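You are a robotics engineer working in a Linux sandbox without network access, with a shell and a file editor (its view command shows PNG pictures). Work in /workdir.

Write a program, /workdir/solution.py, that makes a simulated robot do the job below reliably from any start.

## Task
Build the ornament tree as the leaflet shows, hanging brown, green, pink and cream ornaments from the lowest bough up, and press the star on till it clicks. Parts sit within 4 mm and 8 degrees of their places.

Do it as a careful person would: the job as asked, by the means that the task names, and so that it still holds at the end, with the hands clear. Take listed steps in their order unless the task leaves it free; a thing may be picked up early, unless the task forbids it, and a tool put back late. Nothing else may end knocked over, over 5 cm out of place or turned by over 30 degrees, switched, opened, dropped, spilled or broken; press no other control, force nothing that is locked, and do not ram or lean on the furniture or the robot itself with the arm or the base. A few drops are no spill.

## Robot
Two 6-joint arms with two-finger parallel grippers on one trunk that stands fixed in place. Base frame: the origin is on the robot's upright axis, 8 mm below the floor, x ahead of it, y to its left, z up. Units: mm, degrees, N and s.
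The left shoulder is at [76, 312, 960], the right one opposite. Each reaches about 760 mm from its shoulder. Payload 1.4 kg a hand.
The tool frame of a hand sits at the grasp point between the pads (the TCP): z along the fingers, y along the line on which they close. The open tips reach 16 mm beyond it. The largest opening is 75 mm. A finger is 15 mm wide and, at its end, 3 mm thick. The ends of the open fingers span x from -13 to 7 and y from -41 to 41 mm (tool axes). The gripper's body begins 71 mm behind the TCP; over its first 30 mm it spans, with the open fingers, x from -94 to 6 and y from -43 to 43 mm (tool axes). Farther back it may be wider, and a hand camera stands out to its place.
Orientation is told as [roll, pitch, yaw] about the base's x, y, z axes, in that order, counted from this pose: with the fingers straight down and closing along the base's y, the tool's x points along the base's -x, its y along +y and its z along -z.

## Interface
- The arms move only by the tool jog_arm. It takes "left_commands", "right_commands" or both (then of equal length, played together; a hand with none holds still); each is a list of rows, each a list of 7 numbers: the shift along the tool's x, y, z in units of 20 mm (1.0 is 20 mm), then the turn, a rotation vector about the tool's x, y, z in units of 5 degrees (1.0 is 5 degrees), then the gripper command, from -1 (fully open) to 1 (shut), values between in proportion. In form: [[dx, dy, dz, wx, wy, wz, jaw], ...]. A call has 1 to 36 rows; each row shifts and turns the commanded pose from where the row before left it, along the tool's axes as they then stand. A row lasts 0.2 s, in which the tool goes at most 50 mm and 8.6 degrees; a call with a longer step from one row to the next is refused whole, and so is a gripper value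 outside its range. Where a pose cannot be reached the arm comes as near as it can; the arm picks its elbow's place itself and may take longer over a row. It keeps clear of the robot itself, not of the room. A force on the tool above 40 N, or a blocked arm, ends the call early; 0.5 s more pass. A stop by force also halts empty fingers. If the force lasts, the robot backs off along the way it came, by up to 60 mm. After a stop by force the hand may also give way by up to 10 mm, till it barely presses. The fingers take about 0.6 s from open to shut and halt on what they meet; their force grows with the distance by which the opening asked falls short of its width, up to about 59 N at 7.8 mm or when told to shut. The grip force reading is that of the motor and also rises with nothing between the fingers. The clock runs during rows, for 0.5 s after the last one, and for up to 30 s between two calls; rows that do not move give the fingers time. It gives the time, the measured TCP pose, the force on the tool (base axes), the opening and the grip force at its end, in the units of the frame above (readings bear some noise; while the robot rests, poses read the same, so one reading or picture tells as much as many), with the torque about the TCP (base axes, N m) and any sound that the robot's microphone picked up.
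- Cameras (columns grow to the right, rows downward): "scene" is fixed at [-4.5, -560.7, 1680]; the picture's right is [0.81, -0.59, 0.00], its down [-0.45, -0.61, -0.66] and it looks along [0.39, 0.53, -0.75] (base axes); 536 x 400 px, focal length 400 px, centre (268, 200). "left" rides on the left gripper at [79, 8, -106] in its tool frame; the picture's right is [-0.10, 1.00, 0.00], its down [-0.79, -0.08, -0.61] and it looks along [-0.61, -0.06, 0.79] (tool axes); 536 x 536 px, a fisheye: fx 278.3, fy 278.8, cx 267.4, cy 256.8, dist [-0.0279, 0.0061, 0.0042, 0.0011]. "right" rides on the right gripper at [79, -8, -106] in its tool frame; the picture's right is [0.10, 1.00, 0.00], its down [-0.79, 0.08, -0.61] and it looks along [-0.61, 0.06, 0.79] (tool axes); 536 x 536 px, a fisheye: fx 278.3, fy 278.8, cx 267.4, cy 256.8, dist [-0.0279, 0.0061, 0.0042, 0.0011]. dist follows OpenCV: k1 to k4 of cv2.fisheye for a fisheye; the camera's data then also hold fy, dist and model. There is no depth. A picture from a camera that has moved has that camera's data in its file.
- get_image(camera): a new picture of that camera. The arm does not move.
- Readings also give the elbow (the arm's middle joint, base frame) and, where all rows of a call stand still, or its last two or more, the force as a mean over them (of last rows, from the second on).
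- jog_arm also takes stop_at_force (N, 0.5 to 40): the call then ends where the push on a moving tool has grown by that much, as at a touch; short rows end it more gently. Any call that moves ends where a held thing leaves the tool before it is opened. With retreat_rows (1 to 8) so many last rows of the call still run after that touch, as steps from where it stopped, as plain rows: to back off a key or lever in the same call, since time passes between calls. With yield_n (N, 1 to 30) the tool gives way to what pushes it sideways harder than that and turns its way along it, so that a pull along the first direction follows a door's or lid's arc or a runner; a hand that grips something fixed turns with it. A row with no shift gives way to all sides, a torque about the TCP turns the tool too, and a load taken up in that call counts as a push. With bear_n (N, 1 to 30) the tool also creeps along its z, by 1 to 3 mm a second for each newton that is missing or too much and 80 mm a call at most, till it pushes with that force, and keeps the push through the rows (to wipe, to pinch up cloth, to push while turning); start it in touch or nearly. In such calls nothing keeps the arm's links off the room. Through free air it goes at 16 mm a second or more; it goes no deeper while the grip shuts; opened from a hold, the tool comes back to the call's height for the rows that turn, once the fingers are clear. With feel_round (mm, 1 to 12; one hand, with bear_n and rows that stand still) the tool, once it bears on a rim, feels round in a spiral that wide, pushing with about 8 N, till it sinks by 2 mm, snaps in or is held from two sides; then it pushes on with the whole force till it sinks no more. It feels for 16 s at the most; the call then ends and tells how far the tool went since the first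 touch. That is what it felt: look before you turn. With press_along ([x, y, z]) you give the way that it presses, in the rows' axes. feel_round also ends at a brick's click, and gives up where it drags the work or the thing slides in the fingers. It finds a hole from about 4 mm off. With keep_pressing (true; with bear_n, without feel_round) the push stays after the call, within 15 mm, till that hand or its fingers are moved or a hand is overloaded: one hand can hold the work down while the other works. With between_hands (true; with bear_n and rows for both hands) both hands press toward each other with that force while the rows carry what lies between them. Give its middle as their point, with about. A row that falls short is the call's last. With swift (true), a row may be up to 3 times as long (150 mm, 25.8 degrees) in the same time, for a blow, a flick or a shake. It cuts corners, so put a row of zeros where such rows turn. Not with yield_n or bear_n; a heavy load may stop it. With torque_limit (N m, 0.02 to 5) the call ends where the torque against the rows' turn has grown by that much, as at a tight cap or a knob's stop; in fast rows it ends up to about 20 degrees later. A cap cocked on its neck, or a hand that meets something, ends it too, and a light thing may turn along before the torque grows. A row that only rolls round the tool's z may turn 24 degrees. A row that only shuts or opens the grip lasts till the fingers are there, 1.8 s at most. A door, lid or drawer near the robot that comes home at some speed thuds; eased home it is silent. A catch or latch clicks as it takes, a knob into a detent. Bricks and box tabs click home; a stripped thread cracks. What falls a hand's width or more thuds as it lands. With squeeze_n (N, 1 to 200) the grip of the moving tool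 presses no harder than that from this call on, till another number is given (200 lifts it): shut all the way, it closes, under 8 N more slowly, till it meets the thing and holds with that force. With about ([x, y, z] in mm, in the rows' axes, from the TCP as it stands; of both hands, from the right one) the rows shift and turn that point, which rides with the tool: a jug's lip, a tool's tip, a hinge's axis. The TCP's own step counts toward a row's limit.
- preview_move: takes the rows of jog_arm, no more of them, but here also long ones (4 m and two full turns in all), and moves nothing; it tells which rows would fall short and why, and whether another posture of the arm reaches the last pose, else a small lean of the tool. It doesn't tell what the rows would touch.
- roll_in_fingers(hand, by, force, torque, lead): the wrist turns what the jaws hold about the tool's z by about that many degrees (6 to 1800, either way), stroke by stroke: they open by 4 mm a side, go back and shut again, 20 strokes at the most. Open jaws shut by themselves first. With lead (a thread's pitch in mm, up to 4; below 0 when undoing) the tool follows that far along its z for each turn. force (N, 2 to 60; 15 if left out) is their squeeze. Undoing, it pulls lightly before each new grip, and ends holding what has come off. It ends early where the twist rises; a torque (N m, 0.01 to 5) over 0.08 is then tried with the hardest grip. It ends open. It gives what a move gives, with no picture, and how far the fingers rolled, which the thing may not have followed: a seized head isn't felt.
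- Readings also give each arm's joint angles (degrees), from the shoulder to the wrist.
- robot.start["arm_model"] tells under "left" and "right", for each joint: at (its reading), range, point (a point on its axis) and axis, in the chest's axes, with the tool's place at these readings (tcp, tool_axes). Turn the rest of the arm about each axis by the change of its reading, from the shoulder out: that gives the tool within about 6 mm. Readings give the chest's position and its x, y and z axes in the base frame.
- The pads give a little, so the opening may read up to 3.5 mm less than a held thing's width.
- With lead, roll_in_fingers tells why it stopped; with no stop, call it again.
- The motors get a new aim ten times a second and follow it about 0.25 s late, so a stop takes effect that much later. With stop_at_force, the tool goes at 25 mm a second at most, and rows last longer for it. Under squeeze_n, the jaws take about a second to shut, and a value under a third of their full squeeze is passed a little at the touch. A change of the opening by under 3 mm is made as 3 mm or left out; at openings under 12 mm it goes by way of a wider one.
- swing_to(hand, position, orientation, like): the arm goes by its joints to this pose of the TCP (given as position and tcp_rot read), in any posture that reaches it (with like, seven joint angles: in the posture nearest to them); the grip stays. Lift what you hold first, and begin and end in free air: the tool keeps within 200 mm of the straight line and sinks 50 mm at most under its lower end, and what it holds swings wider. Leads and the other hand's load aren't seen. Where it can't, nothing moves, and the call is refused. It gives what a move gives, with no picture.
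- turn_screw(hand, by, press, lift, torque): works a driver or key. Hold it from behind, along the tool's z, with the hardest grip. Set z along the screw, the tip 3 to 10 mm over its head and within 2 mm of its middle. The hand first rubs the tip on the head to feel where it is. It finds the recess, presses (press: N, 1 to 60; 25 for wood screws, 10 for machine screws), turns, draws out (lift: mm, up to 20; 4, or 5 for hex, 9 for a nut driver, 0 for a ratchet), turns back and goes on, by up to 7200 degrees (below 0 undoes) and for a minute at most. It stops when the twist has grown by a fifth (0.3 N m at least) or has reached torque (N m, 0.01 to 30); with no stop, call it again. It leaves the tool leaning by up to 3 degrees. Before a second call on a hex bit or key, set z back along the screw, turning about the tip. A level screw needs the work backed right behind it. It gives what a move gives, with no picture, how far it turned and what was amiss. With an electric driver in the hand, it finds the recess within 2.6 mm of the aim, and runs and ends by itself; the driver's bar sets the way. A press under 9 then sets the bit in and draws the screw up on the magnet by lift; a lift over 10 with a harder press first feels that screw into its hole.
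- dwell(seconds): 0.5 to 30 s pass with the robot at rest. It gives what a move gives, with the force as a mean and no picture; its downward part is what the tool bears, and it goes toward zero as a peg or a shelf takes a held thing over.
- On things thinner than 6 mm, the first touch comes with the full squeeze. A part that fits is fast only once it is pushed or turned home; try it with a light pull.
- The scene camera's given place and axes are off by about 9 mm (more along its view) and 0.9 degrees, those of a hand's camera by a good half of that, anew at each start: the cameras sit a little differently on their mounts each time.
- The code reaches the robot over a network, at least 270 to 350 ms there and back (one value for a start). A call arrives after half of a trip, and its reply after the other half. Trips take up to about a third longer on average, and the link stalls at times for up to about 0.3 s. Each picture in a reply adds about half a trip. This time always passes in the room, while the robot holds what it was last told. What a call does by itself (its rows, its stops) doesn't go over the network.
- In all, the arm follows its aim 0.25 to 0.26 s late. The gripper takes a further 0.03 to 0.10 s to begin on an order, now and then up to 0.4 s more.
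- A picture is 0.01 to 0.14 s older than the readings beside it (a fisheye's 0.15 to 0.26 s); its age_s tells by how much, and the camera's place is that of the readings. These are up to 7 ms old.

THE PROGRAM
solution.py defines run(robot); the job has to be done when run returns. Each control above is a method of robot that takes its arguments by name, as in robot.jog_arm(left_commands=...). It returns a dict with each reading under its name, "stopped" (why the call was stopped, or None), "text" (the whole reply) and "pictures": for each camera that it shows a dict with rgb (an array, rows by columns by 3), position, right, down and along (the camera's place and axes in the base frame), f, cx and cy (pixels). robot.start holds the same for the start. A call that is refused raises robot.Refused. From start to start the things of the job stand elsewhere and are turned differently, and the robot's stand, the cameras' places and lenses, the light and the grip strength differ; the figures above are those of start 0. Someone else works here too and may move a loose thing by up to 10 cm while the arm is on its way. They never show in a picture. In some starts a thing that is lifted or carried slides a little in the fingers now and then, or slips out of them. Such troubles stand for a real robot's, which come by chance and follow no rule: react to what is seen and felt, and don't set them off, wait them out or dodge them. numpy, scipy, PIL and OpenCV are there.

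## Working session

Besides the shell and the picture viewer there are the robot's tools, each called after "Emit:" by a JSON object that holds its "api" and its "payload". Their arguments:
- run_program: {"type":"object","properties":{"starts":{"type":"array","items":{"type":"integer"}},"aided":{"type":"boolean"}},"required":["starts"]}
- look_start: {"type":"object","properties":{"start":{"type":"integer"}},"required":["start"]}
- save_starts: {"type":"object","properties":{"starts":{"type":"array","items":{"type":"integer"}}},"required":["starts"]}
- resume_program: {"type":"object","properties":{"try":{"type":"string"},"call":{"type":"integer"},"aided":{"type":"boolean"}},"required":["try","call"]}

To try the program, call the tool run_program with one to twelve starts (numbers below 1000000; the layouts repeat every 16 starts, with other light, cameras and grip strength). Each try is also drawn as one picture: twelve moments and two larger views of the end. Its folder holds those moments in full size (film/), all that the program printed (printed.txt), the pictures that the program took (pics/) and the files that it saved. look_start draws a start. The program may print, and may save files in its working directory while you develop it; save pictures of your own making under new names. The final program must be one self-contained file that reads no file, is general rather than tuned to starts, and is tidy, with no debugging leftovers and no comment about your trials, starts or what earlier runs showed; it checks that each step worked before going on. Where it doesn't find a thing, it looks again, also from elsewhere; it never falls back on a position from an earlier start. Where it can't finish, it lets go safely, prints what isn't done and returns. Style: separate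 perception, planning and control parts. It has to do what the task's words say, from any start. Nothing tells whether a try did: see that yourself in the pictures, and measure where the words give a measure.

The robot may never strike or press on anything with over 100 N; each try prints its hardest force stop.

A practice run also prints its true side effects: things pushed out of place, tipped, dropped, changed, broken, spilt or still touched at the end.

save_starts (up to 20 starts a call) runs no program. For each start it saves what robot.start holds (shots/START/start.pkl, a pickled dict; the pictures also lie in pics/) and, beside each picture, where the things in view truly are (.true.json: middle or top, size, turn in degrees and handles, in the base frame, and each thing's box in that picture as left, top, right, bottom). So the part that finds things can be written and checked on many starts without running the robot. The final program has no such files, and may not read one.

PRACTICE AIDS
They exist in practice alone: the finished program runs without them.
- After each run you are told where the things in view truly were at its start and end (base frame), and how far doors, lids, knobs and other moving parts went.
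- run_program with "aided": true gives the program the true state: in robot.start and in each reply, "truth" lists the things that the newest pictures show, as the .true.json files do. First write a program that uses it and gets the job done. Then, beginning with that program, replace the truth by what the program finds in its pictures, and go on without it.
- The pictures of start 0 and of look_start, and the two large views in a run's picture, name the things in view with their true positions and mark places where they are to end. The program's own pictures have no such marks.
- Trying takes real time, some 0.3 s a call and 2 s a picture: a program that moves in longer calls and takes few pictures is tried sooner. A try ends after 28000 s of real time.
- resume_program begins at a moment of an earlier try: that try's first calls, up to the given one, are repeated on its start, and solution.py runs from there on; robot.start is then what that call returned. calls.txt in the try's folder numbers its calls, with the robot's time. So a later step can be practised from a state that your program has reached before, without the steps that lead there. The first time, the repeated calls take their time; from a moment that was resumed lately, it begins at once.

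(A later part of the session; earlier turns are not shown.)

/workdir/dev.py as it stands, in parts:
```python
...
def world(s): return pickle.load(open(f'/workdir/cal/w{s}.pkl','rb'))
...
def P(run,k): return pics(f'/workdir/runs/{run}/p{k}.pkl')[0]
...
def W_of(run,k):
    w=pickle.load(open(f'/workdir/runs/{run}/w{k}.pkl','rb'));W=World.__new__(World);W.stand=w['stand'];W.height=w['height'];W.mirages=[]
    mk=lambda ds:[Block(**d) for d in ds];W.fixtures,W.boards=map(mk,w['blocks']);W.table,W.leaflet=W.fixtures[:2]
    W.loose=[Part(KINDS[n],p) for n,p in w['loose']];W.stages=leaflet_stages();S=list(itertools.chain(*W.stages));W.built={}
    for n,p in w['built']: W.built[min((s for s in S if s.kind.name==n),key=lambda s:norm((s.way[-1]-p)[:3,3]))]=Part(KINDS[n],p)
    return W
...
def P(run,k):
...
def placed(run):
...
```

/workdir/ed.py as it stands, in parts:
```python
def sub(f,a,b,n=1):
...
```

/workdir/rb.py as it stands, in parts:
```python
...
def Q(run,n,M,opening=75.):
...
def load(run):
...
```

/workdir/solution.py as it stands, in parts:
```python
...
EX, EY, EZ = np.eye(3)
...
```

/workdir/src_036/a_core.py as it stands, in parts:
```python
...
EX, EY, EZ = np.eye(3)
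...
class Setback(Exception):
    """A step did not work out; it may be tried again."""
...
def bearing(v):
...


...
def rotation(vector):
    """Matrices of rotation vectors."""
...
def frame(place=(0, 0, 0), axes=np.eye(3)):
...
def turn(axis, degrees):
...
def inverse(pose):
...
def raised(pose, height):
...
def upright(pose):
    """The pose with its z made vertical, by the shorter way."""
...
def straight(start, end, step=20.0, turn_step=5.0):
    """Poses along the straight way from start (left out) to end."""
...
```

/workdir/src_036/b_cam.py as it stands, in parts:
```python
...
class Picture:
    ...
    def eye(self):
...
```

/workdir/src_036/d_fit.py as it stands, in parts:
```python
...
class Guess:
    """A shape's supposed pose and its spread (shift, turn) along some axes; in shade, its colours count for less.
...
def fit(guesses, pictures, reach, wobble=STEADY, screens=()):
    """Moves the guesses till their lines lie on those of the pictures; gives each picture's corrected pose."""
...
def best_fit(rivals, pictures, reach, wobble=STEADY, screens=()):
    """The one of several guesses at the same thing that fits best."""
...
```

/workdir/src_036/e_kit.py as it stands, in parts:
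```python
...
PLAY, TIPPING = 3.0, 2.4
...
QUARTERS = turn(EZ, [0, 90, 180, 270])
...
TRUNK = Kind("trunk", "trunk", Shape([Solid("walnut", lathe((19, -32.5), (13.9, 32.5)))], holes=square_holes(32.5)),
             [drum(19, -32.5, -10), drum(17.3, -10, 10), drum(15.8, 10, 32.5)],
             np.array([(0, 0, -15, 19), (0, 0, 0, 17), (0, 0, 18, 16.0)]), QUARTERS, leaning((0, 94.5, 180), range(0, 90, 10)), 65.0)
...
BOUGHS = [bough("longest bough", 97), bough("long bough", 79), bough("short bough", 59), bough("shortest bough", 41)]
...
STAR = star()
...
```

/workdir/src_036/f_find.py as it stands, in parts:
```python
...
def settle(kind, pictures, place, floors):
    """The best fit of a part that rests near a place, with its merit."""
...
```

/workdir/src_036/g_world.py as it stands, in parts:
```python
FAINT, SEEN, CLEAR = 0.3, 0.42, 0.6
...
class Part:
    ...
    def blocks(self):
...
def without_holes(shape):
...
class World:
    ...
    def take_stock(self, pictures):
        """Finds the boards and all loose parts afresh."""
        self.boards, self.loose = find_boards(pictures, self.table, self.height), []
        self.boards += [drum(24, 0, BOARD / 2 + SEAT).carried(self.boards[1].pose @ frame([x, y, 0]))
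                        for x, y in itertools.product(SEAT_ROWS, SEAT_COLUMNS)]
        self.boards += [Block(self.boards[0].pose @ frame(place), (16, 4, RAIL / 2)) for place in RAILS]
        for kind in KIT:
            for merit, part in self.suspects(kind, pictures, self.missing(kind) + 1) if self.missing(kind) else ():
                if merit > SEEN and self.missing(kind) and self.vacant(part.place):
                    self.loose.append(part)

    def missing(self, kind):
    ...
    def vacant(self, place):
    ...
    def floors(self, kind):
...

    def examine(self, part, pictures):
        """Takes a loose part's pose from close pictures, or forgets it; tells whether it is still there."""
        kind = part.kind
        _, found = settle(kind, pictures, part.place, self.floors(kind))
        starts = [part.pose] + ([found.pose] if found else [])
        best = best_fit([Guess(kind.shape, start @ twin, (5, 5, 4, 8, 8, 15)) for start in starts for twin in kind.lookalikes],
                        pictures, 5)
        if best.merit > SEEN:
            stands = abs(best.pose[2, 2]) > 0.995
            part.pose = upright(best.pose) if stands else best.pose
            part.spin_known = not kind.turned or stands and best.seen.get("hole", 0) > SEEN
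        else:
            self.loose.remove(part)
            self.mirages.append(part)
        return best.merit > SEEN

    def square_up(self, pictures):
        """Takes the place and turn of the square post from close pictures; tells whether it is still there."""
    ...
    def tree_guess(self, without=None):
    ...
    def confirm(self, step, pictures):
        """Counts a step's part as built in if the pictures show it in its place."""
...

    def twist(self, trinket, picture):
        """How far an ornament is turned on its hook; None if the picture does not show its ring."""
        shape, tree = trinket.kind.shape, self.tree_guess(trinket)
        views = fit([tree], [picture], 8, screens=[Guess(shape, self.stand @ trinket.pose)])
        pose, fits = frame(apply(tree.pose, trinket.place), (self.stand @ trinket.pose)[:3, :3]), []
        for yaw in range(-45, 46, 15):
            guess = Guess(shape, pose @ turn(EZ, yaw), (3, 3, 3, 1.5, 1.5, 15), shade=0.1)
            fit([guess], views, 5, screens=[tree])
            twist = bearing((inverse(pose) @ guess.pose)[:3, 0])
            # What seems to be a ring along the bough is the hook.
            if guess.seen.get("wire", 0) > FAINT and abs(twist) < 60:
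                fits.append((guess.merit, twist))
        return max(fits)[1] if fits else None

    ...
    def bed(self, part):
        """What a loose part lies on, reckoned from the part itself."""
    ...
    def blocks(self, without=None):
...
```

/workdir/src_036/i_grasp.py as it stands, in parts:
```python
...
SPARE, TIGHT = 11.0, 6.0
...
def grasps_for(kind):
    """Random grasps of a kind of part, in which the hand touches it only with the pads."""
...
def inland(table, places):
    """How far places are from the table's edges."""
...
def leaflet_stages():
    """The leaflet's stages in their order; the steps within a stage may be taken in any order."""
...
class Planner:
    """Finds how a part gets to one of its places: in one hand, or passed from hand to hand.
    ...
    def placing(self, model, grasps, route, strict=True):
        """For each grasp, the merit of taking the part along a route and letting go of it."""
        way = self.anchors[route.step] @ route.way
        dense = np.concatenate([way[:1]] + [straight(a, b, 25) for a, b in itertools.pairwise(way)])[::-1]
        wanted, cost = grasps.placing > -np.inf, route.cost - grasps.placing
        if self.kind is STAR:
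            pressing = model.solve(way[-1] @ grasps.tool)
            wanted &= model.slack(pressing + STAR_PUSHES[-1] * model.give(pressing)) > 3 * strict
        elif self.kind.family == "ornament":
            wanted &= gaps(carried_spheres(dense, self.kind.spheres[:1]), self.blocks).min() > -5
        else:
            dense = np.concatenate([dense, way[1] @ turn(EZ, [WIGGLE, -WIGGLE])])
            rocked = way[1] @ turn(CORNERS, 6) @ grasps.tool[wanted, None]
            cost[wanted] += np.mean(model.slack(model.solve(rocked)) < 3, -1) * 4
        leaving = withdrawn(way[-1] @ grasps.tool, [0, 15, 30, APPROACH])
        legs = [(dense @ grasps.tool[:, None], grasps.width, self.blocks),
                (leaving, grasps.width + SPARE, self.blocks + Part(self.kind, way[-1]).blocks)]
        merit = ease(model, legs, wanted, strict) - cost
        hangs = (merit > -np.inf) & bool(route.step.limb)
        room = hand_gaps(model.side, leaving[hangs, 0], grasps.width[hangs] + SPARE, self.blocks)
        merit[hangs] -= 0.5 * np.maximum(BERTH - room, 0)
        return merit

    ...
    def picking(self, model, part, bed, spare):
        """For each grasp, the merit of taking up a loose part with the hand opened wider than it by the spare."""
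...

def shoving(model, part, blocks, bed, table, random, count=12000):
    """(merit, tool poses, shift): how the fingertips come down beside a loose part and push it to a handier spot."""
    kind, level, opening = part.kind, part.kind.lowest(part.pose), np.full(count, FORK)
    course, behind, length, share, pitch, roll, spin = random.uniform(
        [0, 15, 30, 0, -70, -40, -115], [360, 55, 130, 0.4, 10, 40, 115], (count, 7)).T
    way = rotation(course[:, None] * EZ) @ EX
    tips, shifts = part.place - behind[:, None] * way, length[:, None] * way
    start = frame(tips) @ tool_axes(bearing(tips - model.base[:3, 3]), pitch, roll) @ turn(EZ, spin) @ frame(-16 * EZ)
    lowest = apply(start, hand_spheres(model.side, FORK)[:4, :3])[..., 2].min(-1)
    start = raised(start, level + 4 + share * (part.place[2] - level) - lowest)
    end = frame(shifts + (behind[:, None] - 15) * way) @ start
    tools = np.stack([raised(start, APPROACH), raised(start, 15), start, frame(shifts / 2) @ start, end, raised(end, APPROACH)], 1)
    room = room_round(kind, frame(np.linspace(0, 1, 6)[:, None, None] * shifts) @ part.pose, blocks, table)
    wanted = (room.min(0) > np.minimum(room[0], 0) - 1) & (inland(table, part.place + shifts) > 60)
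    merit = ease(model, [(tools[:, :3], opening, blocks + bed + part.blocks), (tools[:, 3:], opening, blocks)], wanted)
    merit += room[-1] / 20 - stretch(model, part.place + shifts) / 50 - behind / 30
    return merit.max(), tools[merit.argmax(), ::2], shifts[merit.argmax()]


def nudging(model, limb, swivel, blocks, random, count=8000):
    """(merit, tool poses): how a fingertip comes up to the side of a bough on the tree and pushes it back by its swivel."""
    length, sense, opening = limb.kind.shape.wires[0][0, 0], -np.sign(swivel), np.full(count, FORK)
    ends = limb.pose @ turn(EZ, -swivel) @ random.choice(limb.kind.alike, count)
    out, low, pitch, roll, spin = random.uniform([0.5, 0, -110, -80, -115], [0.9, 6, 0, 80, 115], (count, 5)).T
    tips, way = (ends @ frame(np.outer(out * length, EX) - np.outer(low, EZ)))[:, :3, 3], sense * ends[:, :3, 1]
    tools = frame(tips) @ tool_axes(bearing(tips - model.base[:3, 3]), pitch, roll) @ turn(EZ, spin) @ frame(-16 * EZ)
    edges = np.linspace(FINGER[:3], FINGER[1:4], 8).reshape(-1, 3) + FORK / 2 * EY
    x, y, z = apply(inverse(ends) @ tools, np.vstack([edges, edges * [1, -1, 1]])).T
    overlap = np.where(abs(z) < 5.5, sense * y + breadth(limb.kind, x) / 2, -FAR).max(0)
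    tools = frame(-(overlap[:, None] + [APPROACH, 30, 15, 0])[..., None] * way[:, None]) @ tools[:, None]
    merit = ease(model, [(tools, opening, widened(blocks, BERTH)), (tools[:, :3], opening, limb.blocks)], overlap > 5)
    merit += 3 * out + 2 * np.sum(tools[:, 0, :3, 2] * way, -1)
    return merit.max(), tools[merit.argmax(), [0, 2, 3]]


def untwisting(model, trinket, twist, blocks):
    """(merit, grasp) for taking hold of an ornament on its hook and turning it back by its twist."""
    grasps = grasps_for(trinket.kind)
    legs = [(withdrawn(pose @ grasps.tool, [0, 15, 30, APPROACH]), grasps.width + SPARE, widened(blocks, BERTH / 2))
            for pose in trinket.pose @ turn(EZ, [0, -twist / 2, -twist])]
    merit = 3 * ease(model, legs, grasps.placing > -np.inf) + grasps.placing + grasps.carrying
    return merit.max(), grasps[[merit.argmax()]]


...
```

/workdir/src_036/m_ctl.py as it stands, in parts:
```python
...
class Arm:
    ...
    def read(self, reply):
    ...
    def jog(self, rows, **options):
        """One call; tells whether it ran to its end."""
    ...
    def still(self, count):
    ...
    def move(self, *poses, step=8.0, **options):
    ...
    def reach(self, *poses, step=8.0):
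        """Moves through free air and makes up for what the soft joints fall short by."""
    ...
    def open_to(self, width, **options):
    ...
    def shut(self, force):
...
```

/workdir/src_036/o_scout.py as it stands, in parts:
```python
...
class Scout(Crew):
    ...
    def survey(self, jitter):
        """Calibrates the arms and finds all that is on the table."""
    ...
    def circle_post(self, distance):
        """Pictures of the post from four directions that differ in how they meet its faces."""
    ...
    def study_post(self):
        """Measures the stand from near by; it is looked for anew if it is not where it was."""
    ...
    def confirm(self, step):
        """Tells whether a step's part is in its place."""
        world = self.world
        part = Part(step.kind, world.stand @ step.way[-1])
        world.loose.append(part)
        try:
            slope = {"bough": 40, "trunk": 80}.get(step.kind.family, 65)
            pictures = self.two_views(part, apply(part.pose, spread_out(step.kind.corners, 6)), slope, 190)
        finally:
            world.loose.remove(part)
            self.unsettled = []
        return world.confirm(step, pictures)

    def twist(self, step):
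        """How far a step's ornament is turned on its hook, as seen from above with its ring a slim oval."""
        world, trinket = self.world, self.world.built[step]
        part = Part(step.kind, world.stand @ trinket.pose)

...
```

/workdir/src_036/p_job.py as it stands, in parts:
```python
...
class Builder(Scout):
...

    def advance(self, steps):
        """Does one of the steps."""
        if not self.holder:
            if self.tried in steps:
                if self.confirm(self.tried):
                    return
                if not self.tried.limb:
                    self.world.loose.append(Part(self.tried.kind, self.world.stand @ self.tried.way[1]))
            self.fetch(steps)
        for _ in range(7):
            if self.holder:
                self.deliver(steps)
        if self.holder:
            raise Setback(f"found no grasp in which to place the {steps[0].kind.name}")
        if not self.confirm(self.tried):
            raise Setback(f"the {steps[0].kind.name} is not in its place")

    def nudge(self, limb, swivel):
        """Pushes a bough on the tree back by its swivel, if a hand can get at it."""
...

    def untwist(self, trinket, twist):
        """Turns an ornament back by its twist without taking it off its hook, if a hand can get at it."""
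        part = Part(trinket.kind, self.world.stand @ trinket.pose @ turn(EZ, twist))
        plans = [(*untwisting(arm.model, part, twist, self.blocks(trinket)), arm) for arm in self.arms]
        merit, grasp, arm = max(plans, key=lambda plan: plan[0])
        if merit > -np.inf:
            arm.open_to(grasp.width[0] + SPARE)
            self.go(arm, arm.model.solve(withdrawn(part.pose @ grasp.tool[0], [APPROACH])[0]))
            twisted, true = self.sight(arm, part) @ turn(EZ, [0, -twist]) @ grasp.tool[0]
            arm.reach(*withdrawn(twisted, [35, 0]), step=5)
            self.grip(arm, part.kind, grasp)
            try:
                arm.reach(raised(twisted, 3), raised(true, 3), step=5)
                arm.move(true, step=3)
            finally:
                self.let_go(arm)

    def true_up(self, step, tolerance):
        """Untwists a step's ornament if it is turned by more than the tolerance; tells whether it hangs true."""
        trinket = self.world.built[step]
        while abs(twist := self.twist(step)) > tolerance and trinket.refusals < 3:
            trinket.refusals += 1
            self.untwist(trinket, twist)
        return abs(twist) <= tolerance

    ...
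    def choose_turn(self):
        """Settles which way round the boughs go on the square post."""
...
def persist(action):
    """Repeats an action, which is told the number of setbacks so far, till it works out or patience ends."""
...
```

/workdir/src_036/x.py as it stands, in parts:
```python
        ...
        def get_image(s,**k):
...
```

View /workdir/v/m.png

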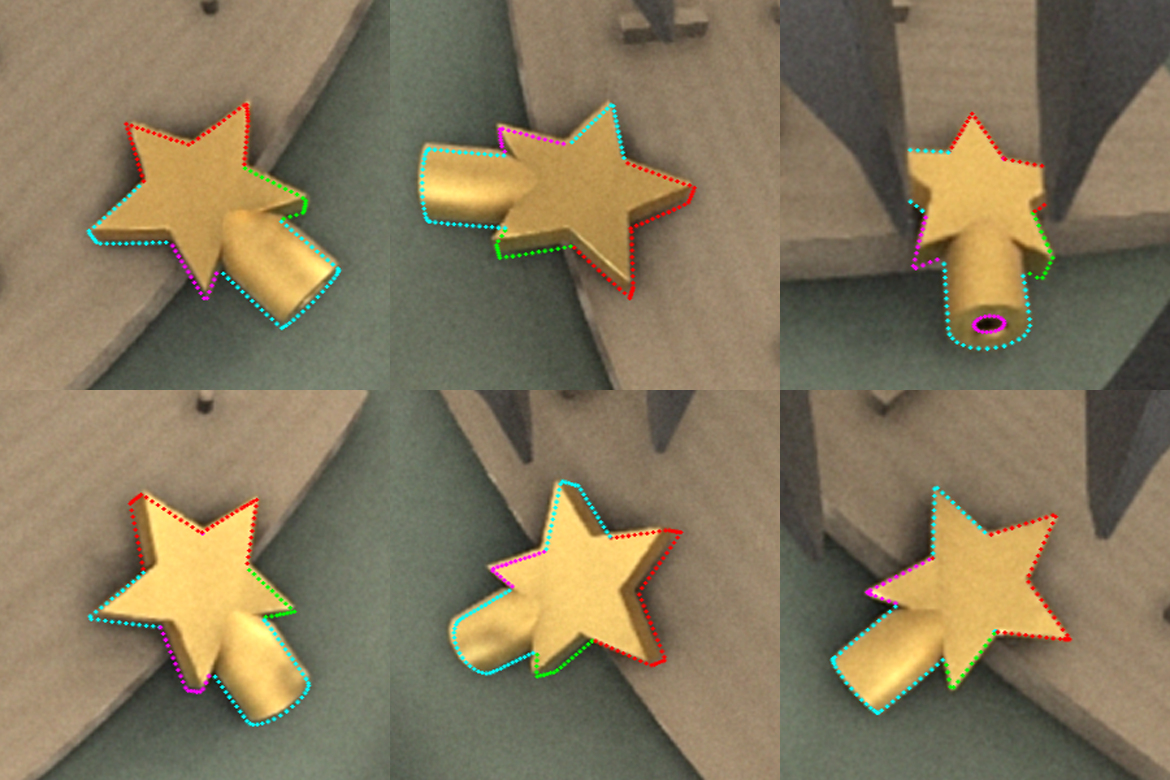

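```bash
cd /workdir && cat > /tmp/e.py <<'EOF'
from ed import *
sub('g_world','''                if merit > SEEN and self.missing(kind) and self.vacant(part.place):
                    self.loose.append(part)
''','''                if merit > SEEN and self.missing(kind) and self.vacant(part.place) and not self.mistaken(part, merit, pictures):
                    self.loose.append(part)
''')
sub('g_world','''    def examine(self, part, pictures):
''','''    def mistaken(self, part, merit, pictures):
        """Whether what was taken for one bough fits another one clearly better."""
        others = [kind for kind in BOUGHS if kind is not part.kind and part.kind.family == "bough"]
        return any(settle(kind, pictures, part.place, self.floors(kind))[0] > merit + 0.1 for kind in others)

    def examine(self, part, pictures):
''')
sub('g_world','''        if best.merit > SEEN:
            stands =''','''        there = best.merit > SEEN and not self.mistaken(Part(kind, best.pose), best.merit, pictures)
        if there:
            stands =''')
sub('g_world','''            self.mirages.append(part)
        return best.merit > SEEN
''','''            self.mirages.append(part)
        return there
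''')
sub('g_world','''    def twist(self, trinket, picture):
''','''    def stuck(self, step, pictures):
        """A step's part, if the pictures show it on the post above its place."""
        shape, tree = without_holes(step.kind.shape), self.tree_guess()
        views = fit([tree], pictures, 8)
        _, rim, place = tree.pose @ step.way
        best = best_fit([Guess(shape, pose, (1, 1, 6, 2, 2, 4)) for pose in straight(place, rim, 10)], views, 7, screens=[tree])
        return Part(step.kind, upright(best.pose)) if best.merit > SEEN and best.pose[2, 3] > place[2, 3] + 6 else None

    def twist(self, trinket, picture):
''')
sub('o_scout','''            world.loose.remove(part)
            self.unsettled = []
        return world.confirm(step, pictures)
''','''            world.loose.remove(part)
        return world.confirm(step, pictures)

    def stuck(self, step):
        """A step's part, if it has stuck on its way down the post."""
        threaded = not step.limb and step.kind is not STAR
        return self.world.stuck(step, self.circle_post(240)) if threaded else None
''')
sub('p_job','''    def advance(self, steps):
''','''    def seated(self, step):
        """Tells whether a step's part is in its place; one that is wedged on the post is worked loose."""
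        if not self.confirm(step) and (part := self.stuck(step)):
            self.unsettled = part.blocks
            self.adjust(part, part, sink=6)
            raise Setback(f"the {step.kind.name} stuck on the post")
        self.unsettled = []
        return step in self.world.built

    def advance(self, steps):
''')
sub('p_job','if self.confirm(self.tried):','if self.seated(self.tried):')
sub('p_job','if not self.confirm(self.tried):','if not self.seated(self.tried):')
sub('p_job','''    def untwist(self, trinket, twist):
        """Turns an ornament back by its twist without taking it off its hook, if a hand can get at it."""
        part = Part(trinket.kind, self.world.stand @ trinket.pose @ turn(EZ, twist))
        plans = [(*untwisting(arm.model, part, twist, self.blocks(trinket)), arm) for arm in self.arms]
''','''    def adjust(self, part, without, twist=0.0, sink=0.0):
        """Turns a part back by a twist and lowers it, without taking it off the tree, if a hand can get at it."""
        plans = [(*adjusting(arm.model, part, twist, self.blocks(without)), arm) for arm in self.arms]
''')
sub('p_job','arm.move(true, step=3)','arm.move(raised(true, -sink), step=3)')
sub('p_job','self.untwist(trinket, twist)','self.adjust(Part(step.kind, self.world.stand @ trinket.pose @ turn(EZ, twist)), trinket, twist)')
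sub('i_grasp','''def untwisting(model, trinket, twist, blocks):
    """(merit, grasp) for taking hold of an ornament on its hook and turning it back by its twist."""
    grasps = grasps_for(trinket.kind)
''','''def adjusting(model, part, twist, blocks):
    """(merit, grasp) for taking hold of a part on the tree and turning it back by its twist."""
    grasps = grasps_for(part.kind)
''')
sub('i_grasp','for pose in trinket.pose @ turn','for pose in part.pose @ turn')
EOF
PYTHONPATH=. python3 /tmp/e.py; grep -n "def straight" -A8 src/a_core.py; sed -n 376,384p src/i_grasp.py
cat > t77.py <<'EOF'
exec(open('rb.py').read())
run='036_start86';W,M=load(run);S=leaflet_stages();W.built={S[0][0]:Part(TRUNK,S[0][0].way[-1])};W.loose=[p for p in W.loose if p.kind is not TRUNK]
ps=[Q(run,n,M,36) for n in (187,189,191,193)];print(W.square_up(ps),W.stand[:3,3],bearing(W.stand[:3,0]))
for q in QUARTERS[:2]:
    W.stand=W.stand@q;t=time.time();p=W.stuck(S[1][0],ps);print(bearing(W.stand[:3,0]),p and (p.place,bearing(p.pose[:3,0])),time.time()-t,flush=True)
    if p:
        for dz in (0,-30,-55):
            r=[adjusting(m,Part(p.kind,raised(p.pose,dz)),0,W.blocks()) for m in M.values()];print(dz,[(round(a,1),g.spot[0].round()) for a,g in r],flush=True)
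print('bead',W.stuck(S[3][0],ps))
ps=[Q(run,n,M,75) for n in (314,316)];part=[p for p in W.loose if p.kind is BOUGHS[0]][0]
print([round(settle(k,ps,part.place,W.floors(k))[0],2) for k in BOUGHS],W.examine(part,ps))
EOF
cat > t78.py <<'EOF'
exec(open('rb.py').read())
run='036_start94';W,M=load(run);S=leaflet_stages();R=np.random.default_rng(0)
W.stand=frame(W.stand[:3,3])@turn(EZ,24);W.built={s:Part(s.kind,s.way[-1]) for st in S[:-1] for s in st};out=[]
for ns,c in (((867,871),(195,430,748)),((964,966),(195,296,748))):
    ps=[Q(run,n,M,75) for n in ns];best=max((settle(STAR,ps,np.add(c,[0,dy,0.]),W.floors(STAR)) for dy in (-25,0,25)),key=lambda o:o[0]);print(best[0],best[1].pose[:3,3],best[1].pose[:3,2],inland(W.table,best[1].pose[None,:3,3]));out.append(best[1].pose)
    part=Part(STAR,best[1].pose);W.loose=[part]
    for m in M.values():
        t=time.time();r=shoving(m,part,W.blocks(part),W.bed(part),W.table,R);print(m.side,r[0],r[2],time.time()-t,flush=True)
pickle.dump(out,open('cal/star94.pkl','wb'))
EOF
(timeout 150 python3 t77.py > o1 2>&1 &); timeout 150 python3 t78.py; sleep 15; cat o1
```

```text
128:def straight(start, end, step=20.0, turn_step=5.0):
129-    """Poses along the straight way from start (left out) to end."""
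130-    twist = twist_between(start, end)
131-    count = int(np.ceil(max(norm(twist[:3]) / step, norm(twist[3:]) / turn_step, 1)))
132-    return nudged(start, np.arange(1, count + 1)[:, None] / count * twist)
133-
134-
135-def axes_along(z, x_hint=EX):
136-    """Axes with the given z and an x as near to the hint as may be."""
                total -= 50
        blocks = blocks + Part(step.kind, stand @ step.way[-1]).blocks
    return total


def room_round(kind, poses, blocks, table):
    """How far a part that lies in each of the poses is from all but the table."""
    return gaps(carried_spheres(poses, kind.spheres), [block for block in blocks if block is not table]).min(-1)

0.8352776438860928 [192.58 414.8  745.59] [ 0.79  0.6  -0.11] [48.48]
1 -inf [-22.23 -25.85   0.  ] 0.31954097747802734
-1 -inf [ -1.68 -81.52   0.  ] 0.20949459075927734
0.8724206512455557 [195.5  290.38 745.85] [ 0.56 -0.82 -0.09] [39.08]
1 -inf [-40.75  47.71   0.  ] 0.28194355964660645
-1 -inf [-66.92 -13.64   0.  ] 0.29698753356933594
True [333.64 200.23 976.36] 16.362618135004624
16.362618135004624 (array([332.69, 200.51, 889.46]), np.float64(20.160531015042807)) 2.4316329956054688
0 [(np.float64(-inf), array([-8.,  0.,  0.])), (np.float64(-3.9), array([24.,  0.,  0.]))]
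-30 [(np.float64(-inf), array([-8.,  0.,  0.])), (np.float64(-inf), array([-8.,  0.,  0.]))]
-55 [(np.float64(-inf), array([-8.,  0.,  0.])), (np.float64(-inf), array([-8.,  0.,  0.]))]
106.36261813498896 None 2.5382089614868164
bead None
[np.float64(0.62), np.float64(0.75), np.float64(0.48), np.float64(0.21)] False
```

```bash
cd /workdir && sed -n 60,110p src/x.py | cut -c1-220 | grep -n "untwist\|truth\|def run\|_run\|nudge"; cat > /tmp/e.py <<'EOF'
from ed import *
sub('p_job','''            self.adjust(part, part, sink=6)
''','''            if self.setbacks % 2:
                self.adjust(part, part, sink=6)
            else:
                self.nudge(Part(step.kind, inverse(self.world.stand) @ part.pose), PLAY * (-1) ** (self.setbacks // 2))
''')
EOF
PYTHONPATH=. python3 /tmp/e.py
cat > src/y8.py <<'EOF'
def tz(arm,name):
    t=arm.robot.get_image(camera=arm.hand)['truth'];t=t['things'] if isinstance(t,dict) else t
    x=[x for x in t if x['name']==name.replace(' ',' fir ')];s=[x for x in t if 'stand' in x['name']]
    return x[0]['centre'][2],x[0].get('yaw'),x[0].get('tilt'),s and s[0].get('yaw')
_th=Builder.thread
def _t(self,arm,seat):
    kind=arm.load.kind
    if kind.family!='bough': return _th(self,arm,seat)
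    lp=arm.load.pose;_th(self,arm,raised(arm.tool,-35));rng=self.random
    def stuck(tag):
        a=tz(arm,kind.name);arm.open_to(40);arm.jog(arm.still(4));b=tz(arm,kind.name);print('INJ',tag,a,b);return b[0]>a[0]-5
    base=arm.tool;P=base@lp;n=0
    for k in range(9):
        ax=rng.permutation(3)[0] if k>2 else k;d=rng.choice([-1,1])*rng.uniform(8,12)
        v=np.eye(3)[ax]*d+(k>2)*rng.normal(0,5,3)
        arm.shut(200)
        try: arm.move(P@frame(axes=rotation(v))@inverse(lp),step=4,touching=True)
        except Setback as e: print('INJ fail',e)
        if stuck(v.round()):
            n+=1
            if n>1 or k>4: break
            arm.move(base,touching=True);arm.shut(200);arm.reach(raised(base,3),step=5);arm.move(raised(base,-6),step=3)
            stuck('after adjust')
        arm.move(base,touching=True)
    arm.grasp=replace(arm.grasp,width=np.array([29.]))
Builder.thread=_t
def _run(robot):
    B=Builder(robot);S=leaflet_stages()
    persist(lambda k:B.survey(4*k));persist(lambda _:B.study_post());persist(partial(B.complete,S[0]));persist(lambda _:B.study_post());B.choose_turn()
    persist(partial(B.complete,S[1]))
EOF
cat > t79.py <<'EOF'
exec(open('dev.py').read())
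for run in sys.argv[1:]:
    W=W_of(run,1);n=len(glob.glob(f'runs/{run}/p[0-9]*.pkl'));seen=set();A=placed(run)
    for part in W.loose:
        if part.kind in BOUGHS: print(run,'survey',part.kind.name,np.round([settle(k,A,part.place,W.floors(k))[0] for k in BOUGHS],2),flush=True)
    for k in range(24,n):
        l=P(run,k).load
        if l and 'bough' in l[0] and l[0] not in seen:
            seen.add(l[0]);ps=[P(run,k-3),P(run,k-2)];c=[p for p in W.loose if p.kind.name==l[0]]
            if c: print(run,'close',l[0],np.round([settle(q,ps,c[0].place,W.floors(q))[0] for q in BOUGHS],2),flush=True)
EOF
sed -i 's/Builder.untwist/Builder.adjust/g' src/x.py; grep -n "adjust" -B1 -A4 src/x.py | cut -c1-250; tail -12 src/x.py | cut -c1-200
```

```text
26:wrap_(Builder,'nudge',lambda s,l,w: print('NUDGE',l.kind.name,round(w,1)))
34:_ut=untwisting
35:def untwisting(*a):
41:_run=run
42:def run(robot):
47:            r=robot_.get_image(**k);TRUTH[0]=r.get('truth');return r
49:    try: _run(robot)
    r=_sh(*a);print('SHOVE',r[0],r[2]);return r
_run=run
def run(robot):
    import traceback
    class R:
        def __getattr__(s,n): return getattr(robot_,n)
        def get_image(s,**k):
            r=robot_.get_image(**k);TRUTH[0]=r.get('truth');return r
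    robot_,robot=robot,R()
    try: _run(robot)
    except Exception as e:
        print('Giving CRASH',traceback.format_exc());sys.stdout.flush();sys.tracebacklimit=0;raise RuntimeError('crash, see log.txt') from None
```

```bash
cd /workdir && sed -i 's/untwisting/adjusting/g' src/x.py && ./mk.sh 900 src/[a-z]_*.py src/x.py src/y8.py && (cd /tmp && timeout 60 python3 -c "exec(open('/workdir/solution.py').read())" && echo loads); cat > t80.py <<'EOF'
exec(open('rb.py').read())
import inspect
src=open('src/i_grasp.py').read();a=src.index('def shoving');src=src[a:src.index('def nudging')]
src=src.replace('count=12000','count=80000').replace('> 60)','> min(inland(table,part.place[None])[0],60))').replace('[0, 15, 30,','[0, 15, 15,')
exec(src)
run='036_start94';W,M=load(run);S=leaflet_stages();R=np.random.default_rng(0);Ms=list(M.values())
W.stand=frame(W.stand[:3,3])@turn(EZ,24);W.built={s:Part(s.kind,s.way[-1]) for st in S[:-1] for s in st}
for pose in pickle.load(open('cal/star94.pkl','rb')):
    part=Part(STAR,pose);W.loose=[part]
    for k in range(4):
        pl=Planner(Ms,{x:W.stand for x in S[-1]},W.blocks(part),W.table,R,0)
        print(part.place,[round(pl.picking(m,part,W.bed(part),sp).max(),1) for m in Ms for sp in (SPARE,TIGHT)])
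        t=time.time();r=max((shoving(m,part,W.blocks(part),W.bed(part),W.table,R) for m in Ms),key=lambda r:r[0]);print('  ',r[0],r[2],time.time()-t,flush=True)
        if r[0]==-np.inf: break
        part.pose=frame(r[2])@part.pose
    for dx in (0,10,20,30,40):
        part=Part(STAR,frame(dx*EX)@pose);W.loose=[part];pl=Planner(Ms,{x:W.stand for x in S[-1]},W.blocks(part),W.table,R,0)
        print('dx',dx,[round(pl.picking(m,part,W.bed(part),sp).max(),1) for m in Ms for sp in (SPARE,TIGHT)],flush=True)
EOF
(nice -n 19 timeout 500 python3 t80.py > o1 2>&1; nice -n 19 timeout 600 python3 t79.py 035_start79 035_start84 035_start87 035_start86 > o2 2>&1) > /dev/null 2>&1 &
```

```text
loads
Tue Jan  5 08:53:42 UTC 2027
```

Emit:
{"api": "run_program", "payload": {"starts": [79,84,87], "aided": true}}

```text
start 79: the program crashed; ended at 840 s after 343 calls; force stops 0; side effects: none; picture: runs/037_start79/film.png
truly, at the start (base frame, mm): ornament tree stand middle [469.0, 166.0, 870.0], turned -170.0 degrees; turned trunk middle [221.0, -338.0, 758.0], turned -32.0 degrees; longest fir bough middle [510.0, 432.0, 775.0], turned -102.0 degrees; little brown paper ball middle [255.0, -230.0, 798.0], turned 64.0 degrees; little brown paper ball middle [256.0, -141.0, 798.0], turned -100.0 degrees; trunk bead middle [315.0, -247.0, 777.0], turned -100.0 degrees; long fir bough middle [448.0, 445.0, 775.0], turned -102.0 degrees; little green paper ball middle [365.0, 26.0, 760.0], turned 165.0 degrees; little green paper ball middle [329.0, -153.0, 798.0], turned -100.0 degrees; trunk bead middle [379.0, -258.0, 777.0], turned -100.0 degrees; short fir bough middle [386.0, 458.0, 775.0], turned -102.0 degrees; little pink paper drop middle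 [415.0, -86.0, 798.0], turned -100.0 degrees; little pink paper drop middle [402.0, -165.0, 798.0], turned -100.0 degrees; trunk bead middle [444.0, -269.0, 777.0], turned -100.0 degrees; shortest fir bough middle [336.0, 524.0, 775.0], turned -102.0 degrees; little cream paper drop middle [488.0, -99.0, 798.0], turned -100.0 degrees
truly, at the end (base frame, mm): ornament tree stand middle [493.0, 41.0, 870.0], turned -138.0 degrees; turned trunk middle [493.0, 41.0, 796.0], turned -48.0 degrees; longest fir bough middle [493.0, 41.0, 836.0], turned 133.0 degrees; little brown paper ball middle [255.0, -230.0, 798.0], turned 64.0 degrees; little brown paper ball middle [256.0, -141.0, 798.0], turned -100.0 degrees; trunk bead middle [315.0, -247.0, 777.0], turned -100.0 degrees; long fir bough middle [448.0, 445.0, 775.0], turned -102.0 degrees; little green paper ball middle [390.0, -1.0, 757.0], turned 13.0 degrees; little green paper ball middle [329.0, -153.0, 798.0], turned -100.0 degrees; trunk bead middle [379.0, -258.0, 777.0], turned -100.0 degrees; short fir bough middle [386.0, 458.0, 775.0], turned -102.0 degrees; little pink paper drop middle [415.0, -86.0, 798.0], turned -100.0 degrees; little pink paper drop middle [402.0, -165.0, 798.0], turned -100.0 degrees; trunk bead middle [444.0, -269.0, 777.0], turned -100.0 degrees; shortest fir bough middle [336.0, 524.0, 775.0], turned -102.0 degrees; little cream paper drop middle [488.0, -99.0, 798.0], turned -100.0 degrees

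start 84: the program ran to its end; ended at 551 s after 248 calls; force stops 0; side effects: none; picture: runs/037_start84/film.png
truly, at the start (base frame, mm): ornament tree stand middle [373.0, 350.0, 873.0], turned 177.0 degrees; turned trunk middle [347.0, -126.0, 795.0], turned -90.0 degrees; longest fir bough middle [395.0, 662.0, 778.0], turned -73.0 degrees; little brown paper ball middle [356.0, 152.0, 763.0], turned 37.0 degrees; little brown paper ball middle [351.0, -69.0, 801.0], turned 90.0 degrees; trunk bead middle [412.0, -126.0, 780.0], turned -90.0 degrees; long fir bough middle [335.0, 643.0, 778.0], turned -73.0 degrees; little green paper ball middle [357.0, -247.0, 763.0], turned -8.0 degrees; little green paper ball middle [410.0, -31.0, 801.0], turned -90.0 degrees; trunk bead middle [477.0, -126.0, 780.0], turned -90.0 degrees; short fir bough middle [275.0, 625.0, 778.0], turned -73.0 degrees; little pink paper drop middle [484.0, 49.0, 801.0], turned -90.0 degrees; little pink paper drop middle [484.0, -31.0, 801.0], turned -90.0 degrees; trunk bead middle [542.0, -126.0, 780.0], turned -90.0 degrees; shortest fir bough middle [199.0, 658.0, 778.0], turned -73.0 degrees; little cream paper drop middle [558.0, 49.0, 801.0], turned -90.0 degrees
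truly, at the end (base frame, mm): ornament tree stand middle [365.0, 359.0, 873.0], turned 161.0 degrees; turned trunk middle [365.0, 359.0, 799.0], turned -19.0 degrees; longest fir bough middle [365.0, 359.0, 839.0], turned -21.0 degrees; little brown paper ball middle [356.0, 152.0, 763.0], turned 37.0 degrees; little brown paper ball middle [351.0, -69.0, 801.0], turned 90.0 degrees; trunk bead middle [412.0, -126.0, 781.0], turned -90.0 degrees; long fir bough middle [335.0, 643.0, 778.0], turned -73.0 degrees; little green paper ball middle [357.0, -247.0, 763.0], turned -8.0 degrees; little green paper ball middle [410.0, -31.0, 801.0], turned -90.0 degrees; trunk bead middle [477.0, -126.0, 781.0], turned -90.0 degrees; short fir bough middle [275.0, 625.0, 778.0], turned -73.0 degrees; little pink paper drop middle [484.0, 49.0, 801.0], turned -90.0 degrees; little pink paper drop middle [484.0, -31.0, 801.0], turned -90.0 degrees; trunk bead middle [542.0, -126.0, 780.0], turned -90.0 degrees; shortest fir bough middle [199.0, 658.0, 778.0], turned -73.0 degrees; little cream paper drop middle [558.0, 49.0, 801.0], turned -90.0 degrees

start 87: the program ran to its end; ended at 554 s after 240 calls; force stops 0; side effects: none; picture: runs/037_start87/film.png
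truly, at the start (base frame, mm): ornament tree stand middle [522.0, 140.0, 866.0], turned 168.0 degrees; turned trunk middle [335.0, -225.0, 788.0], turned 108.0 degrees; longest fir bough middle [551.0, 508.0, 771.0], turned -85.0 degrees; little brown paper ball middle [352.0, 76.0, 755.0], turned -3.0 degrees; little brown paper ball middle [340.0, -161.0, 794.0], turned 99.0 degrees; trunk bead middle [431.0, -215.0, 773.0], turned -94.0 degrees; long fir bough middle [489.0, 503.0, 771.0], turned -85.0 degrees; little green paper ball middle [441.0, -41.0, 794.0], turned -94.0 degrees; little green paper ball middle [435.0, -120.0, 794.0], turned -94.0 degrees; trunk bead middle [496.0, -220.0, 773.0], turned -94.0 degrees; short fir bough middle [426.0, 497.0, 771.0], turned -85.0 degrees; little pink paper drop middle [515.0, -46.0, 794.0], turned -94.0 degrees; little pink paper drop middle [509.0, -126.0, 794.0], turned -94.0 degrees; trunk bead middle [560.0, -225.0, 773.0], turned -94.0 degrees; shortest fir bough middle [358.0, 547.0, 771.0], turned -85.0 degrees; little cream paper drop middle [589.0, -51.0, 794.0], turned -94.0 degrees
truly, at the end (base frame, mm): ornament tree stand middle [524.0, 131.0, 866.0], turned -156.0 degrees; turned trunk middle [523.0, 132.0, 792.0], turned 114.0 degrees; longest fir bough middle [523.0, 131.0, 832.0], turned 114.0 degrees; little brown paper ball middle [352.0, 76.0, 755.0], turned -3.0 degrees; little brown paper ball middle [340.0, -161.0, 794.0], turned 99.0 degrees; trunk bead middle [431.0, -215.0, 774.0], turned -94.0 degrees; long fir bough middle [489.0, 503.0, 771.0], turned -85.0 degrees; little green paper ball middle [441.0, -41.0, 794.0], turned -94.0 degrees; little green paper ball middle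 [435.0, -120.0, 794.0], turned -94.0 degrees; trunk bead middle [496.0, -220.0, 774.0], turned -94.0 degrees; short fir bough middle [426.0, 497.0, 771.0], turned -85.0 degrees; little pink paper drop middle [515.0, -46.0, 794.0], turned -94.0 degrees; little pink paper drop middle [509.0, -126.0, 794.0], turned -94.0 degrees; trunk bead middle [560.0, -225.0, 774.0], turned -94.0 degrees; shortest fir bough middle [358.0, 547.0, 771.0], turned -85.0 degrees; little cream paper drop middle [589.0, -51.0, 794.0], turned -94.0 degrees
```

```bash
cd /workdir; for r in runs/037*; do echo $r; grep "INJ\|Trying\|NUDGE\|Giving" $r/log.txt | cut -c1-200; done; tail -22 runs/037_start79/log.txt | cut -c1-200; cat o1 o2
```

```text
runs/037_start79
INJ [-11.   0.  -0.] (947.0, 97.0, 4, -173.0) (933.0, 97.0, 3, -173.0)
INJ [ -0. -11.   0.] (939.0, 95.0, 4, -175.0) (927.0, 95.0, 2, -175.0)
INJ [-0.  0. -9.] (928.0, 89.0, 3, 179.0) (922.0, 89.0, 2, 179.0)
INJ [-5.  4. 17.] (925.0, 105.0, 4, -165.0) (921.0, 104.0, 3, -166.0)
INJ after adjust (945.0, 103.0, 1, -167.0) (946.0, 103.0, 3, -167.0)
INJ [-1.  9. -1.] (963.0, 101.0, 5, -169.0) (960.0, 101.0, 3, -169.0)
Trying again: the right arm was held up on its way.
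runs/037_start84
Trying again: the longest bough did not go over the pin.
INJ [9. 0. 0.] (941.0, -3.0, 3, 177.0) (929.0, -3.0, 3, 177.0)
INJ [ 0. 12.  0.] (939.0, -4.0, 5, 176.0) (929.0, -4.0, 3, 176.0)
INJ [-0. -0. -8.] (935.0, -11.0, 0, 171.0) (924.0, -8.0, 3, 171.0)
INJ [ -8. -12. -10.] (940.0, -14.0, 6, 166.0) (928.0, -14.0, 3, 166.0)
INJ [-0. -1.  7.] (939.0, -7.0, 1, 171.0) (925.0, -9.0, 2, 171.0)
INJ [ 5. -3. -7.] (940.0, -14.0, 3, 166.0) (927.0, -14.0, 3, 166.0)
INJ [  8.  -2. -10.] (937.0, -20.0, 3, 161.0) (926.0, -19.0, 3, 160.0)
INJ [6. 5. 1.] (940.0, -19.0, 3, 161.0) (925.0, -19.0, 3, 161.0)
INJ [13.  4.  4.] (937.0, -19.0, 4, 161.0) (925.0, -19.0, 3, 161.0)
runs/037_start87
INJ [11.  0.  0.] (934.0, 76.0, 5, 166.0) (920.0, 76.0, 3, 166.0)
INJ [ -0. -11.   0.] (924.0, 75.0, 3, 165.0) (913.0, 75.0, 3, 165.0)
INJ [0. 0. 8.] (913.0, 81.0, 3, 171.0) (908.0, 81.0, 2, 171.0)
INJ [-4. -7. 10.] (913.0, 87.0, 2, 177.0) (912.0, 87.0, 3, 177.0)
INJ after adjust (935.0, 87.0, 1, 177.0) (920.0, 87.0, 3, 177.0)
INJ [-4.  6. -0.] (936.0, 87.0, 4, 177.0) (921.0, 87.0, 3, 177.0)
INJ [11. -8. 11.] (936.0, 94.0, 5, -176.0) (926.0, 94.0, 3, -176.0)
INJ [-2. -6.  3.] (939.0, 95.0, 3, -175.0) (928.0, 95.0, 3, -175.0)
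INJ [-1.  7. -5.] (938.0, 92.0, 4, -178.0) (919.0, 92.0, 3, -178.0)
INJ [-5.  1. 23.] (941.0, 114.0, 3, -156.0) (927.0, 114.0, 3, -156.0)
Trying again: the longest bough is not in its place.
  731 l n13  [ 404.8  290.  1074.2] lead [-2.2  1.8 -2.   0.1 -0.2 -0. ] F [-2. -0. -2.] w 74.5 g 0.0 0.1 
  734 l n8  [ 363.8  379.8 1090.8] lead [-1.2  1.6 -2.2 -0.1 -0.2 -0.1] F [1. 1. 2.] w 74.5 g 0.1 0.1 
  738 l n12  [ 422.8  370.5 1072. ] lead [-1.8  1.9 -1.9  0.2  0.1 -0.4] F [-2. -1. -2.] w 74.5 g 0.0 0.0 
  741 l n10  [ 350.2  171.8 1067.2] lead [-1.1  1.7 -2.   0.1 -0.2  0.1] F [-0.  1.  1.] w 74.5 g 0.1 0.0 
  744 l n10  [ 381.   -47.2 1090. ] lead [-0.9  1.  -1.9  0.1 -0.2  0. ] F [ 1. -2.  2.] w 74.5 g 0.0 0.0 
  749 l n17  [ 385.6   97.1 1072.6] lead [-2.   0.7 -2.5 -0.4  0.1  0.4] F [ 0. -1.  1.] w 74.5 g 0.0 0.2 
  754 l n19  [ 440.6   54.5 1093.4] lead [-0.5  1.5 -2.8 -0.1  0.1  0.1] F [-2.  2. -2.] w 74.5 g 0.0 0.0 
  758 l n10  [ 422.9  -19.3 1094.3] lead [-1.9  1.2 -2.7  0.1 -0.4 -0.3] F [ 1. -0.  0.] w 74.5 g 0.0 0.0 
  762 l n17  [ 218.3  430.1 1101.2] lead [-1.9  1.8 -1.9 -0.1  0.2 -0.2] F [1. 0. 1.] w 74.5 g 0.0 0.1 
  763 r n1  [ 219.3 -430.9 1102.8] lead [ 1.4 -0.2  0.5  0.2 -0.  -0.3] F [ 1. -1.  1.] w 75.1 g 0.1 0.1 
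  766 r n7  [ 310.4 -364.  1065.6] lead [ 1.3  0.6  0.6  0.2  0.3 -0.1] F [-2. -0. -1.] w 75.1 g 0.1 0.0 
  769 r n11  [ 429.5 -375.2 1071.5] lead [ 1.1 -0.6  1.8  0.1 -0.2 -0.1] F [-4. -1. -3.] w 75.1 g 0.1 0.1 
  772 r n6  [ 452.5 -321.9 1090.9] lead [ 1.3 -0.6  2.1 -0.2 -0.3 -0.3] F [ 2. -1.  1.] w 75.1 g 0.0 0.0 
  776 r n14  [ 408.  -297.2 1069.6] lead [ 1.2 -0.2  2.4  0.2 -0.1  0. ] F [ 4. -0.  3.] w 75.1 g 0.1 0.0 
  779 r n8  [ 365.8 -381.5 1097.4] lead [ 0.5  0.7  1.2  0.2 -0.2  0.2] F [1. 0. 1.] w 75.1 g 0.1 0.0 
  782 r n11  [ 416.9 -398.5 1080.8] lead [ 1.7 -0.8  1.2 -0.1 -0.2 -0.1] F [-2.  0. -1.] w 75.1 g 0.1 0.0 
  786 r n11  [ 337.  -157.  1060.5] lead [ 2.1  1.2  1.8 -0.1 -0.1 -0.3] F [2. 1. 1.] w 75.1 g 0.1 0.1 
  790 r n12  [ 367.8   65.8 1085.8] lead [ 2.2 -0.5  1.8 -0.1 -0.5  0. ] F [-0. -3. -1.] w 75.1 g 0.1 0.1 
  795 r n20  [ 404.  -116.5 1076. ] lead [ 0.9  0.6  1.   0.2  0.  -0.2] F [-1. -1. -1.] w 75.1 g 0.1 0.0 
  800 r n19  [ 430.1  -36.8 1092.5] lead [ 1.3  0.3  1.9  0.1 -0.1 -0.2] F [6. 2. 3.] w 75.1 g 0.0 0.2 
  804 r n11  [ 412.    25.3 1075.3] lead [ 1.7 -0.1  1.3 -0.1 -0.3 -0.1] F [ 0.  0. -0.] w 75.1 g 0.0 0.2 
  808 r n17  [ 220.9 -432.4 1103.3] lead [-0.   1.9  0.9  0.2  0.   0. ] F [2. 0. 1.] w 75.1 g 0.0 0.1 
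[192.58 414.8  745.59] [np.float64(-inf), np.float64(-3.0), np.float64(-inf), np.float64(-inf)]
   -4.319159995129735 [  3.71 103.36   0.  ] 4.895871162414551
[196.29 518.16 745.59] [np.float64(-0.6), np.float64(-2.2), np.float64(-inf), np.float64(-inf)]
   -0.3214304118541722 [ -1.83 125.08   0.  ] 4.100433349609375
[194.46 643.24 745.59] [np.float64(-0.6), np.float64(-2.2), np.float64(-inf), np.float64(-inf)]
   0.10091983247690273 [-7.48 13.04  0.  ] 8.204797744750977
[186.98 656.27 745.59] [np.float64(-0.6), np.float64(-2.2), np.float64(-inf), np.float64(-inf)]
   0.014201033152644316 [  9.79 -11.93   0.  ] 7.263253450393677
dx 0 [np.float64(-inf), np.float64(-3.0), np.float64(-inf), np.float64(-inf)]
dx 10 [np.float64(-inf), np.float64(-2.8), np.float64(-inf), np.float64(-inf)]
dx 20 [np.float64(-inf), np.float64(-inf), np.float64(-inf), np.float64(-inf)]
dx 30 [np.float64(-inf), np.float64(-inf), np.float64(-inf), np.float64(-inf)]
dx 40 [np.float64(-inf), np.float64(-inf), np.float64(-inf), np.float64(-inf)]
[195.5  290.38 745.85] [np.float64(-inf), np.float64(-inf), np.float64(-inf), np.float64(-inf)]
   -inf [-22.93 -48.98   0.  ] 6.521504163742065
dx 0 [np.float64(-inf), np.float64(-inf), np.float64(-inf), np.float64(-inf)]
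dx 10 [np.float64(-inf), np.float64(-inf), np.float64(-inf), np.float64(-inf)]
dx 20 [np.float64(-inf), np.float64(-inf), np.float64(-inf), np.float64(-inf)]
dx 30 [np.float64(-1.7), np.float64(-3.4), np.float64(-inf), np.float64(-inf)]
dx 40 [np.float64(-0.9), np.float64(-2.6), np.float64(-2.0), np.float64(-3.6)]
035_start79 survey longest bough [0.81 0.42 0.45 0.4 ]
035_start79 survey long bough [0.57 0.83 0.4  0.26]
035_start79 survey short bough [0.42 0.54 0.84 0.41]
035_start79 survey shortest bough [0.37 0.43 0.57 0.8 ]
035_start79 close longest bough [0.73 0.31 0.28 0.21]
035_start79 close long bough [0.49 0.61 0.31 0.28]
035_start79 close short bough [0.17 0.43 0.78 0.34]
035_start79 close shortest bough [0.29 0.34 0.42 0.81]
035_start84 survey longest bough [0.73 0.6  0.35 0.46]
035_start84 survey long bough [0.51 0.62 0.51 0.3 ]
035_start84 survey short bough [0.52 0.56 0.73 0.6 ]
035_start84 survey shortest bough [0.46 0.5  0.58 0.68]
035_start84 close longest bough [0.74 0.37 0.43 0.39]
035_start84 close long bough [0.52 0.84 0.31 0.23]
035_start84 close short bough [0.12 0.28 0.78 0.3 ]
035_start84 close shortest bough [0.07 0.32 0.2  0.8 ]
035_start87 survey longest bough [0.75 0.59 0.3  0.48]
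035_start87 survey long bough [0.55 0.8  0.35 0.33]
035_start87 survey short bough [0.43 0.52 0.81 0.5 ]
035_start87 survey shortest bough [0.41 0.46 0.56 0.77]
035_start87 close longest bough [0.82 0.52 0.44 0.21]
035_start87 close long bough [0.3  0.76 0.33 0.38]
035_start87 close short bough [0.37 0.43 0.79 0.34]
035_start87 close shortest bough [0.31 0.35 0.22 0.82]
035_start86 survey longest bough [0.73 0.41 0.31 0.27]
035_start86 survey long bough [0.53 0.74 0.57 0.34]
035_start86 survey short bough [0.42 0.45 0.68 0.59]
035_start86 survey shortest bough [0.23 0.32 0.42 0.62]
035_start86 close longest bough [0.77 0.3  0.27 0.24]
```

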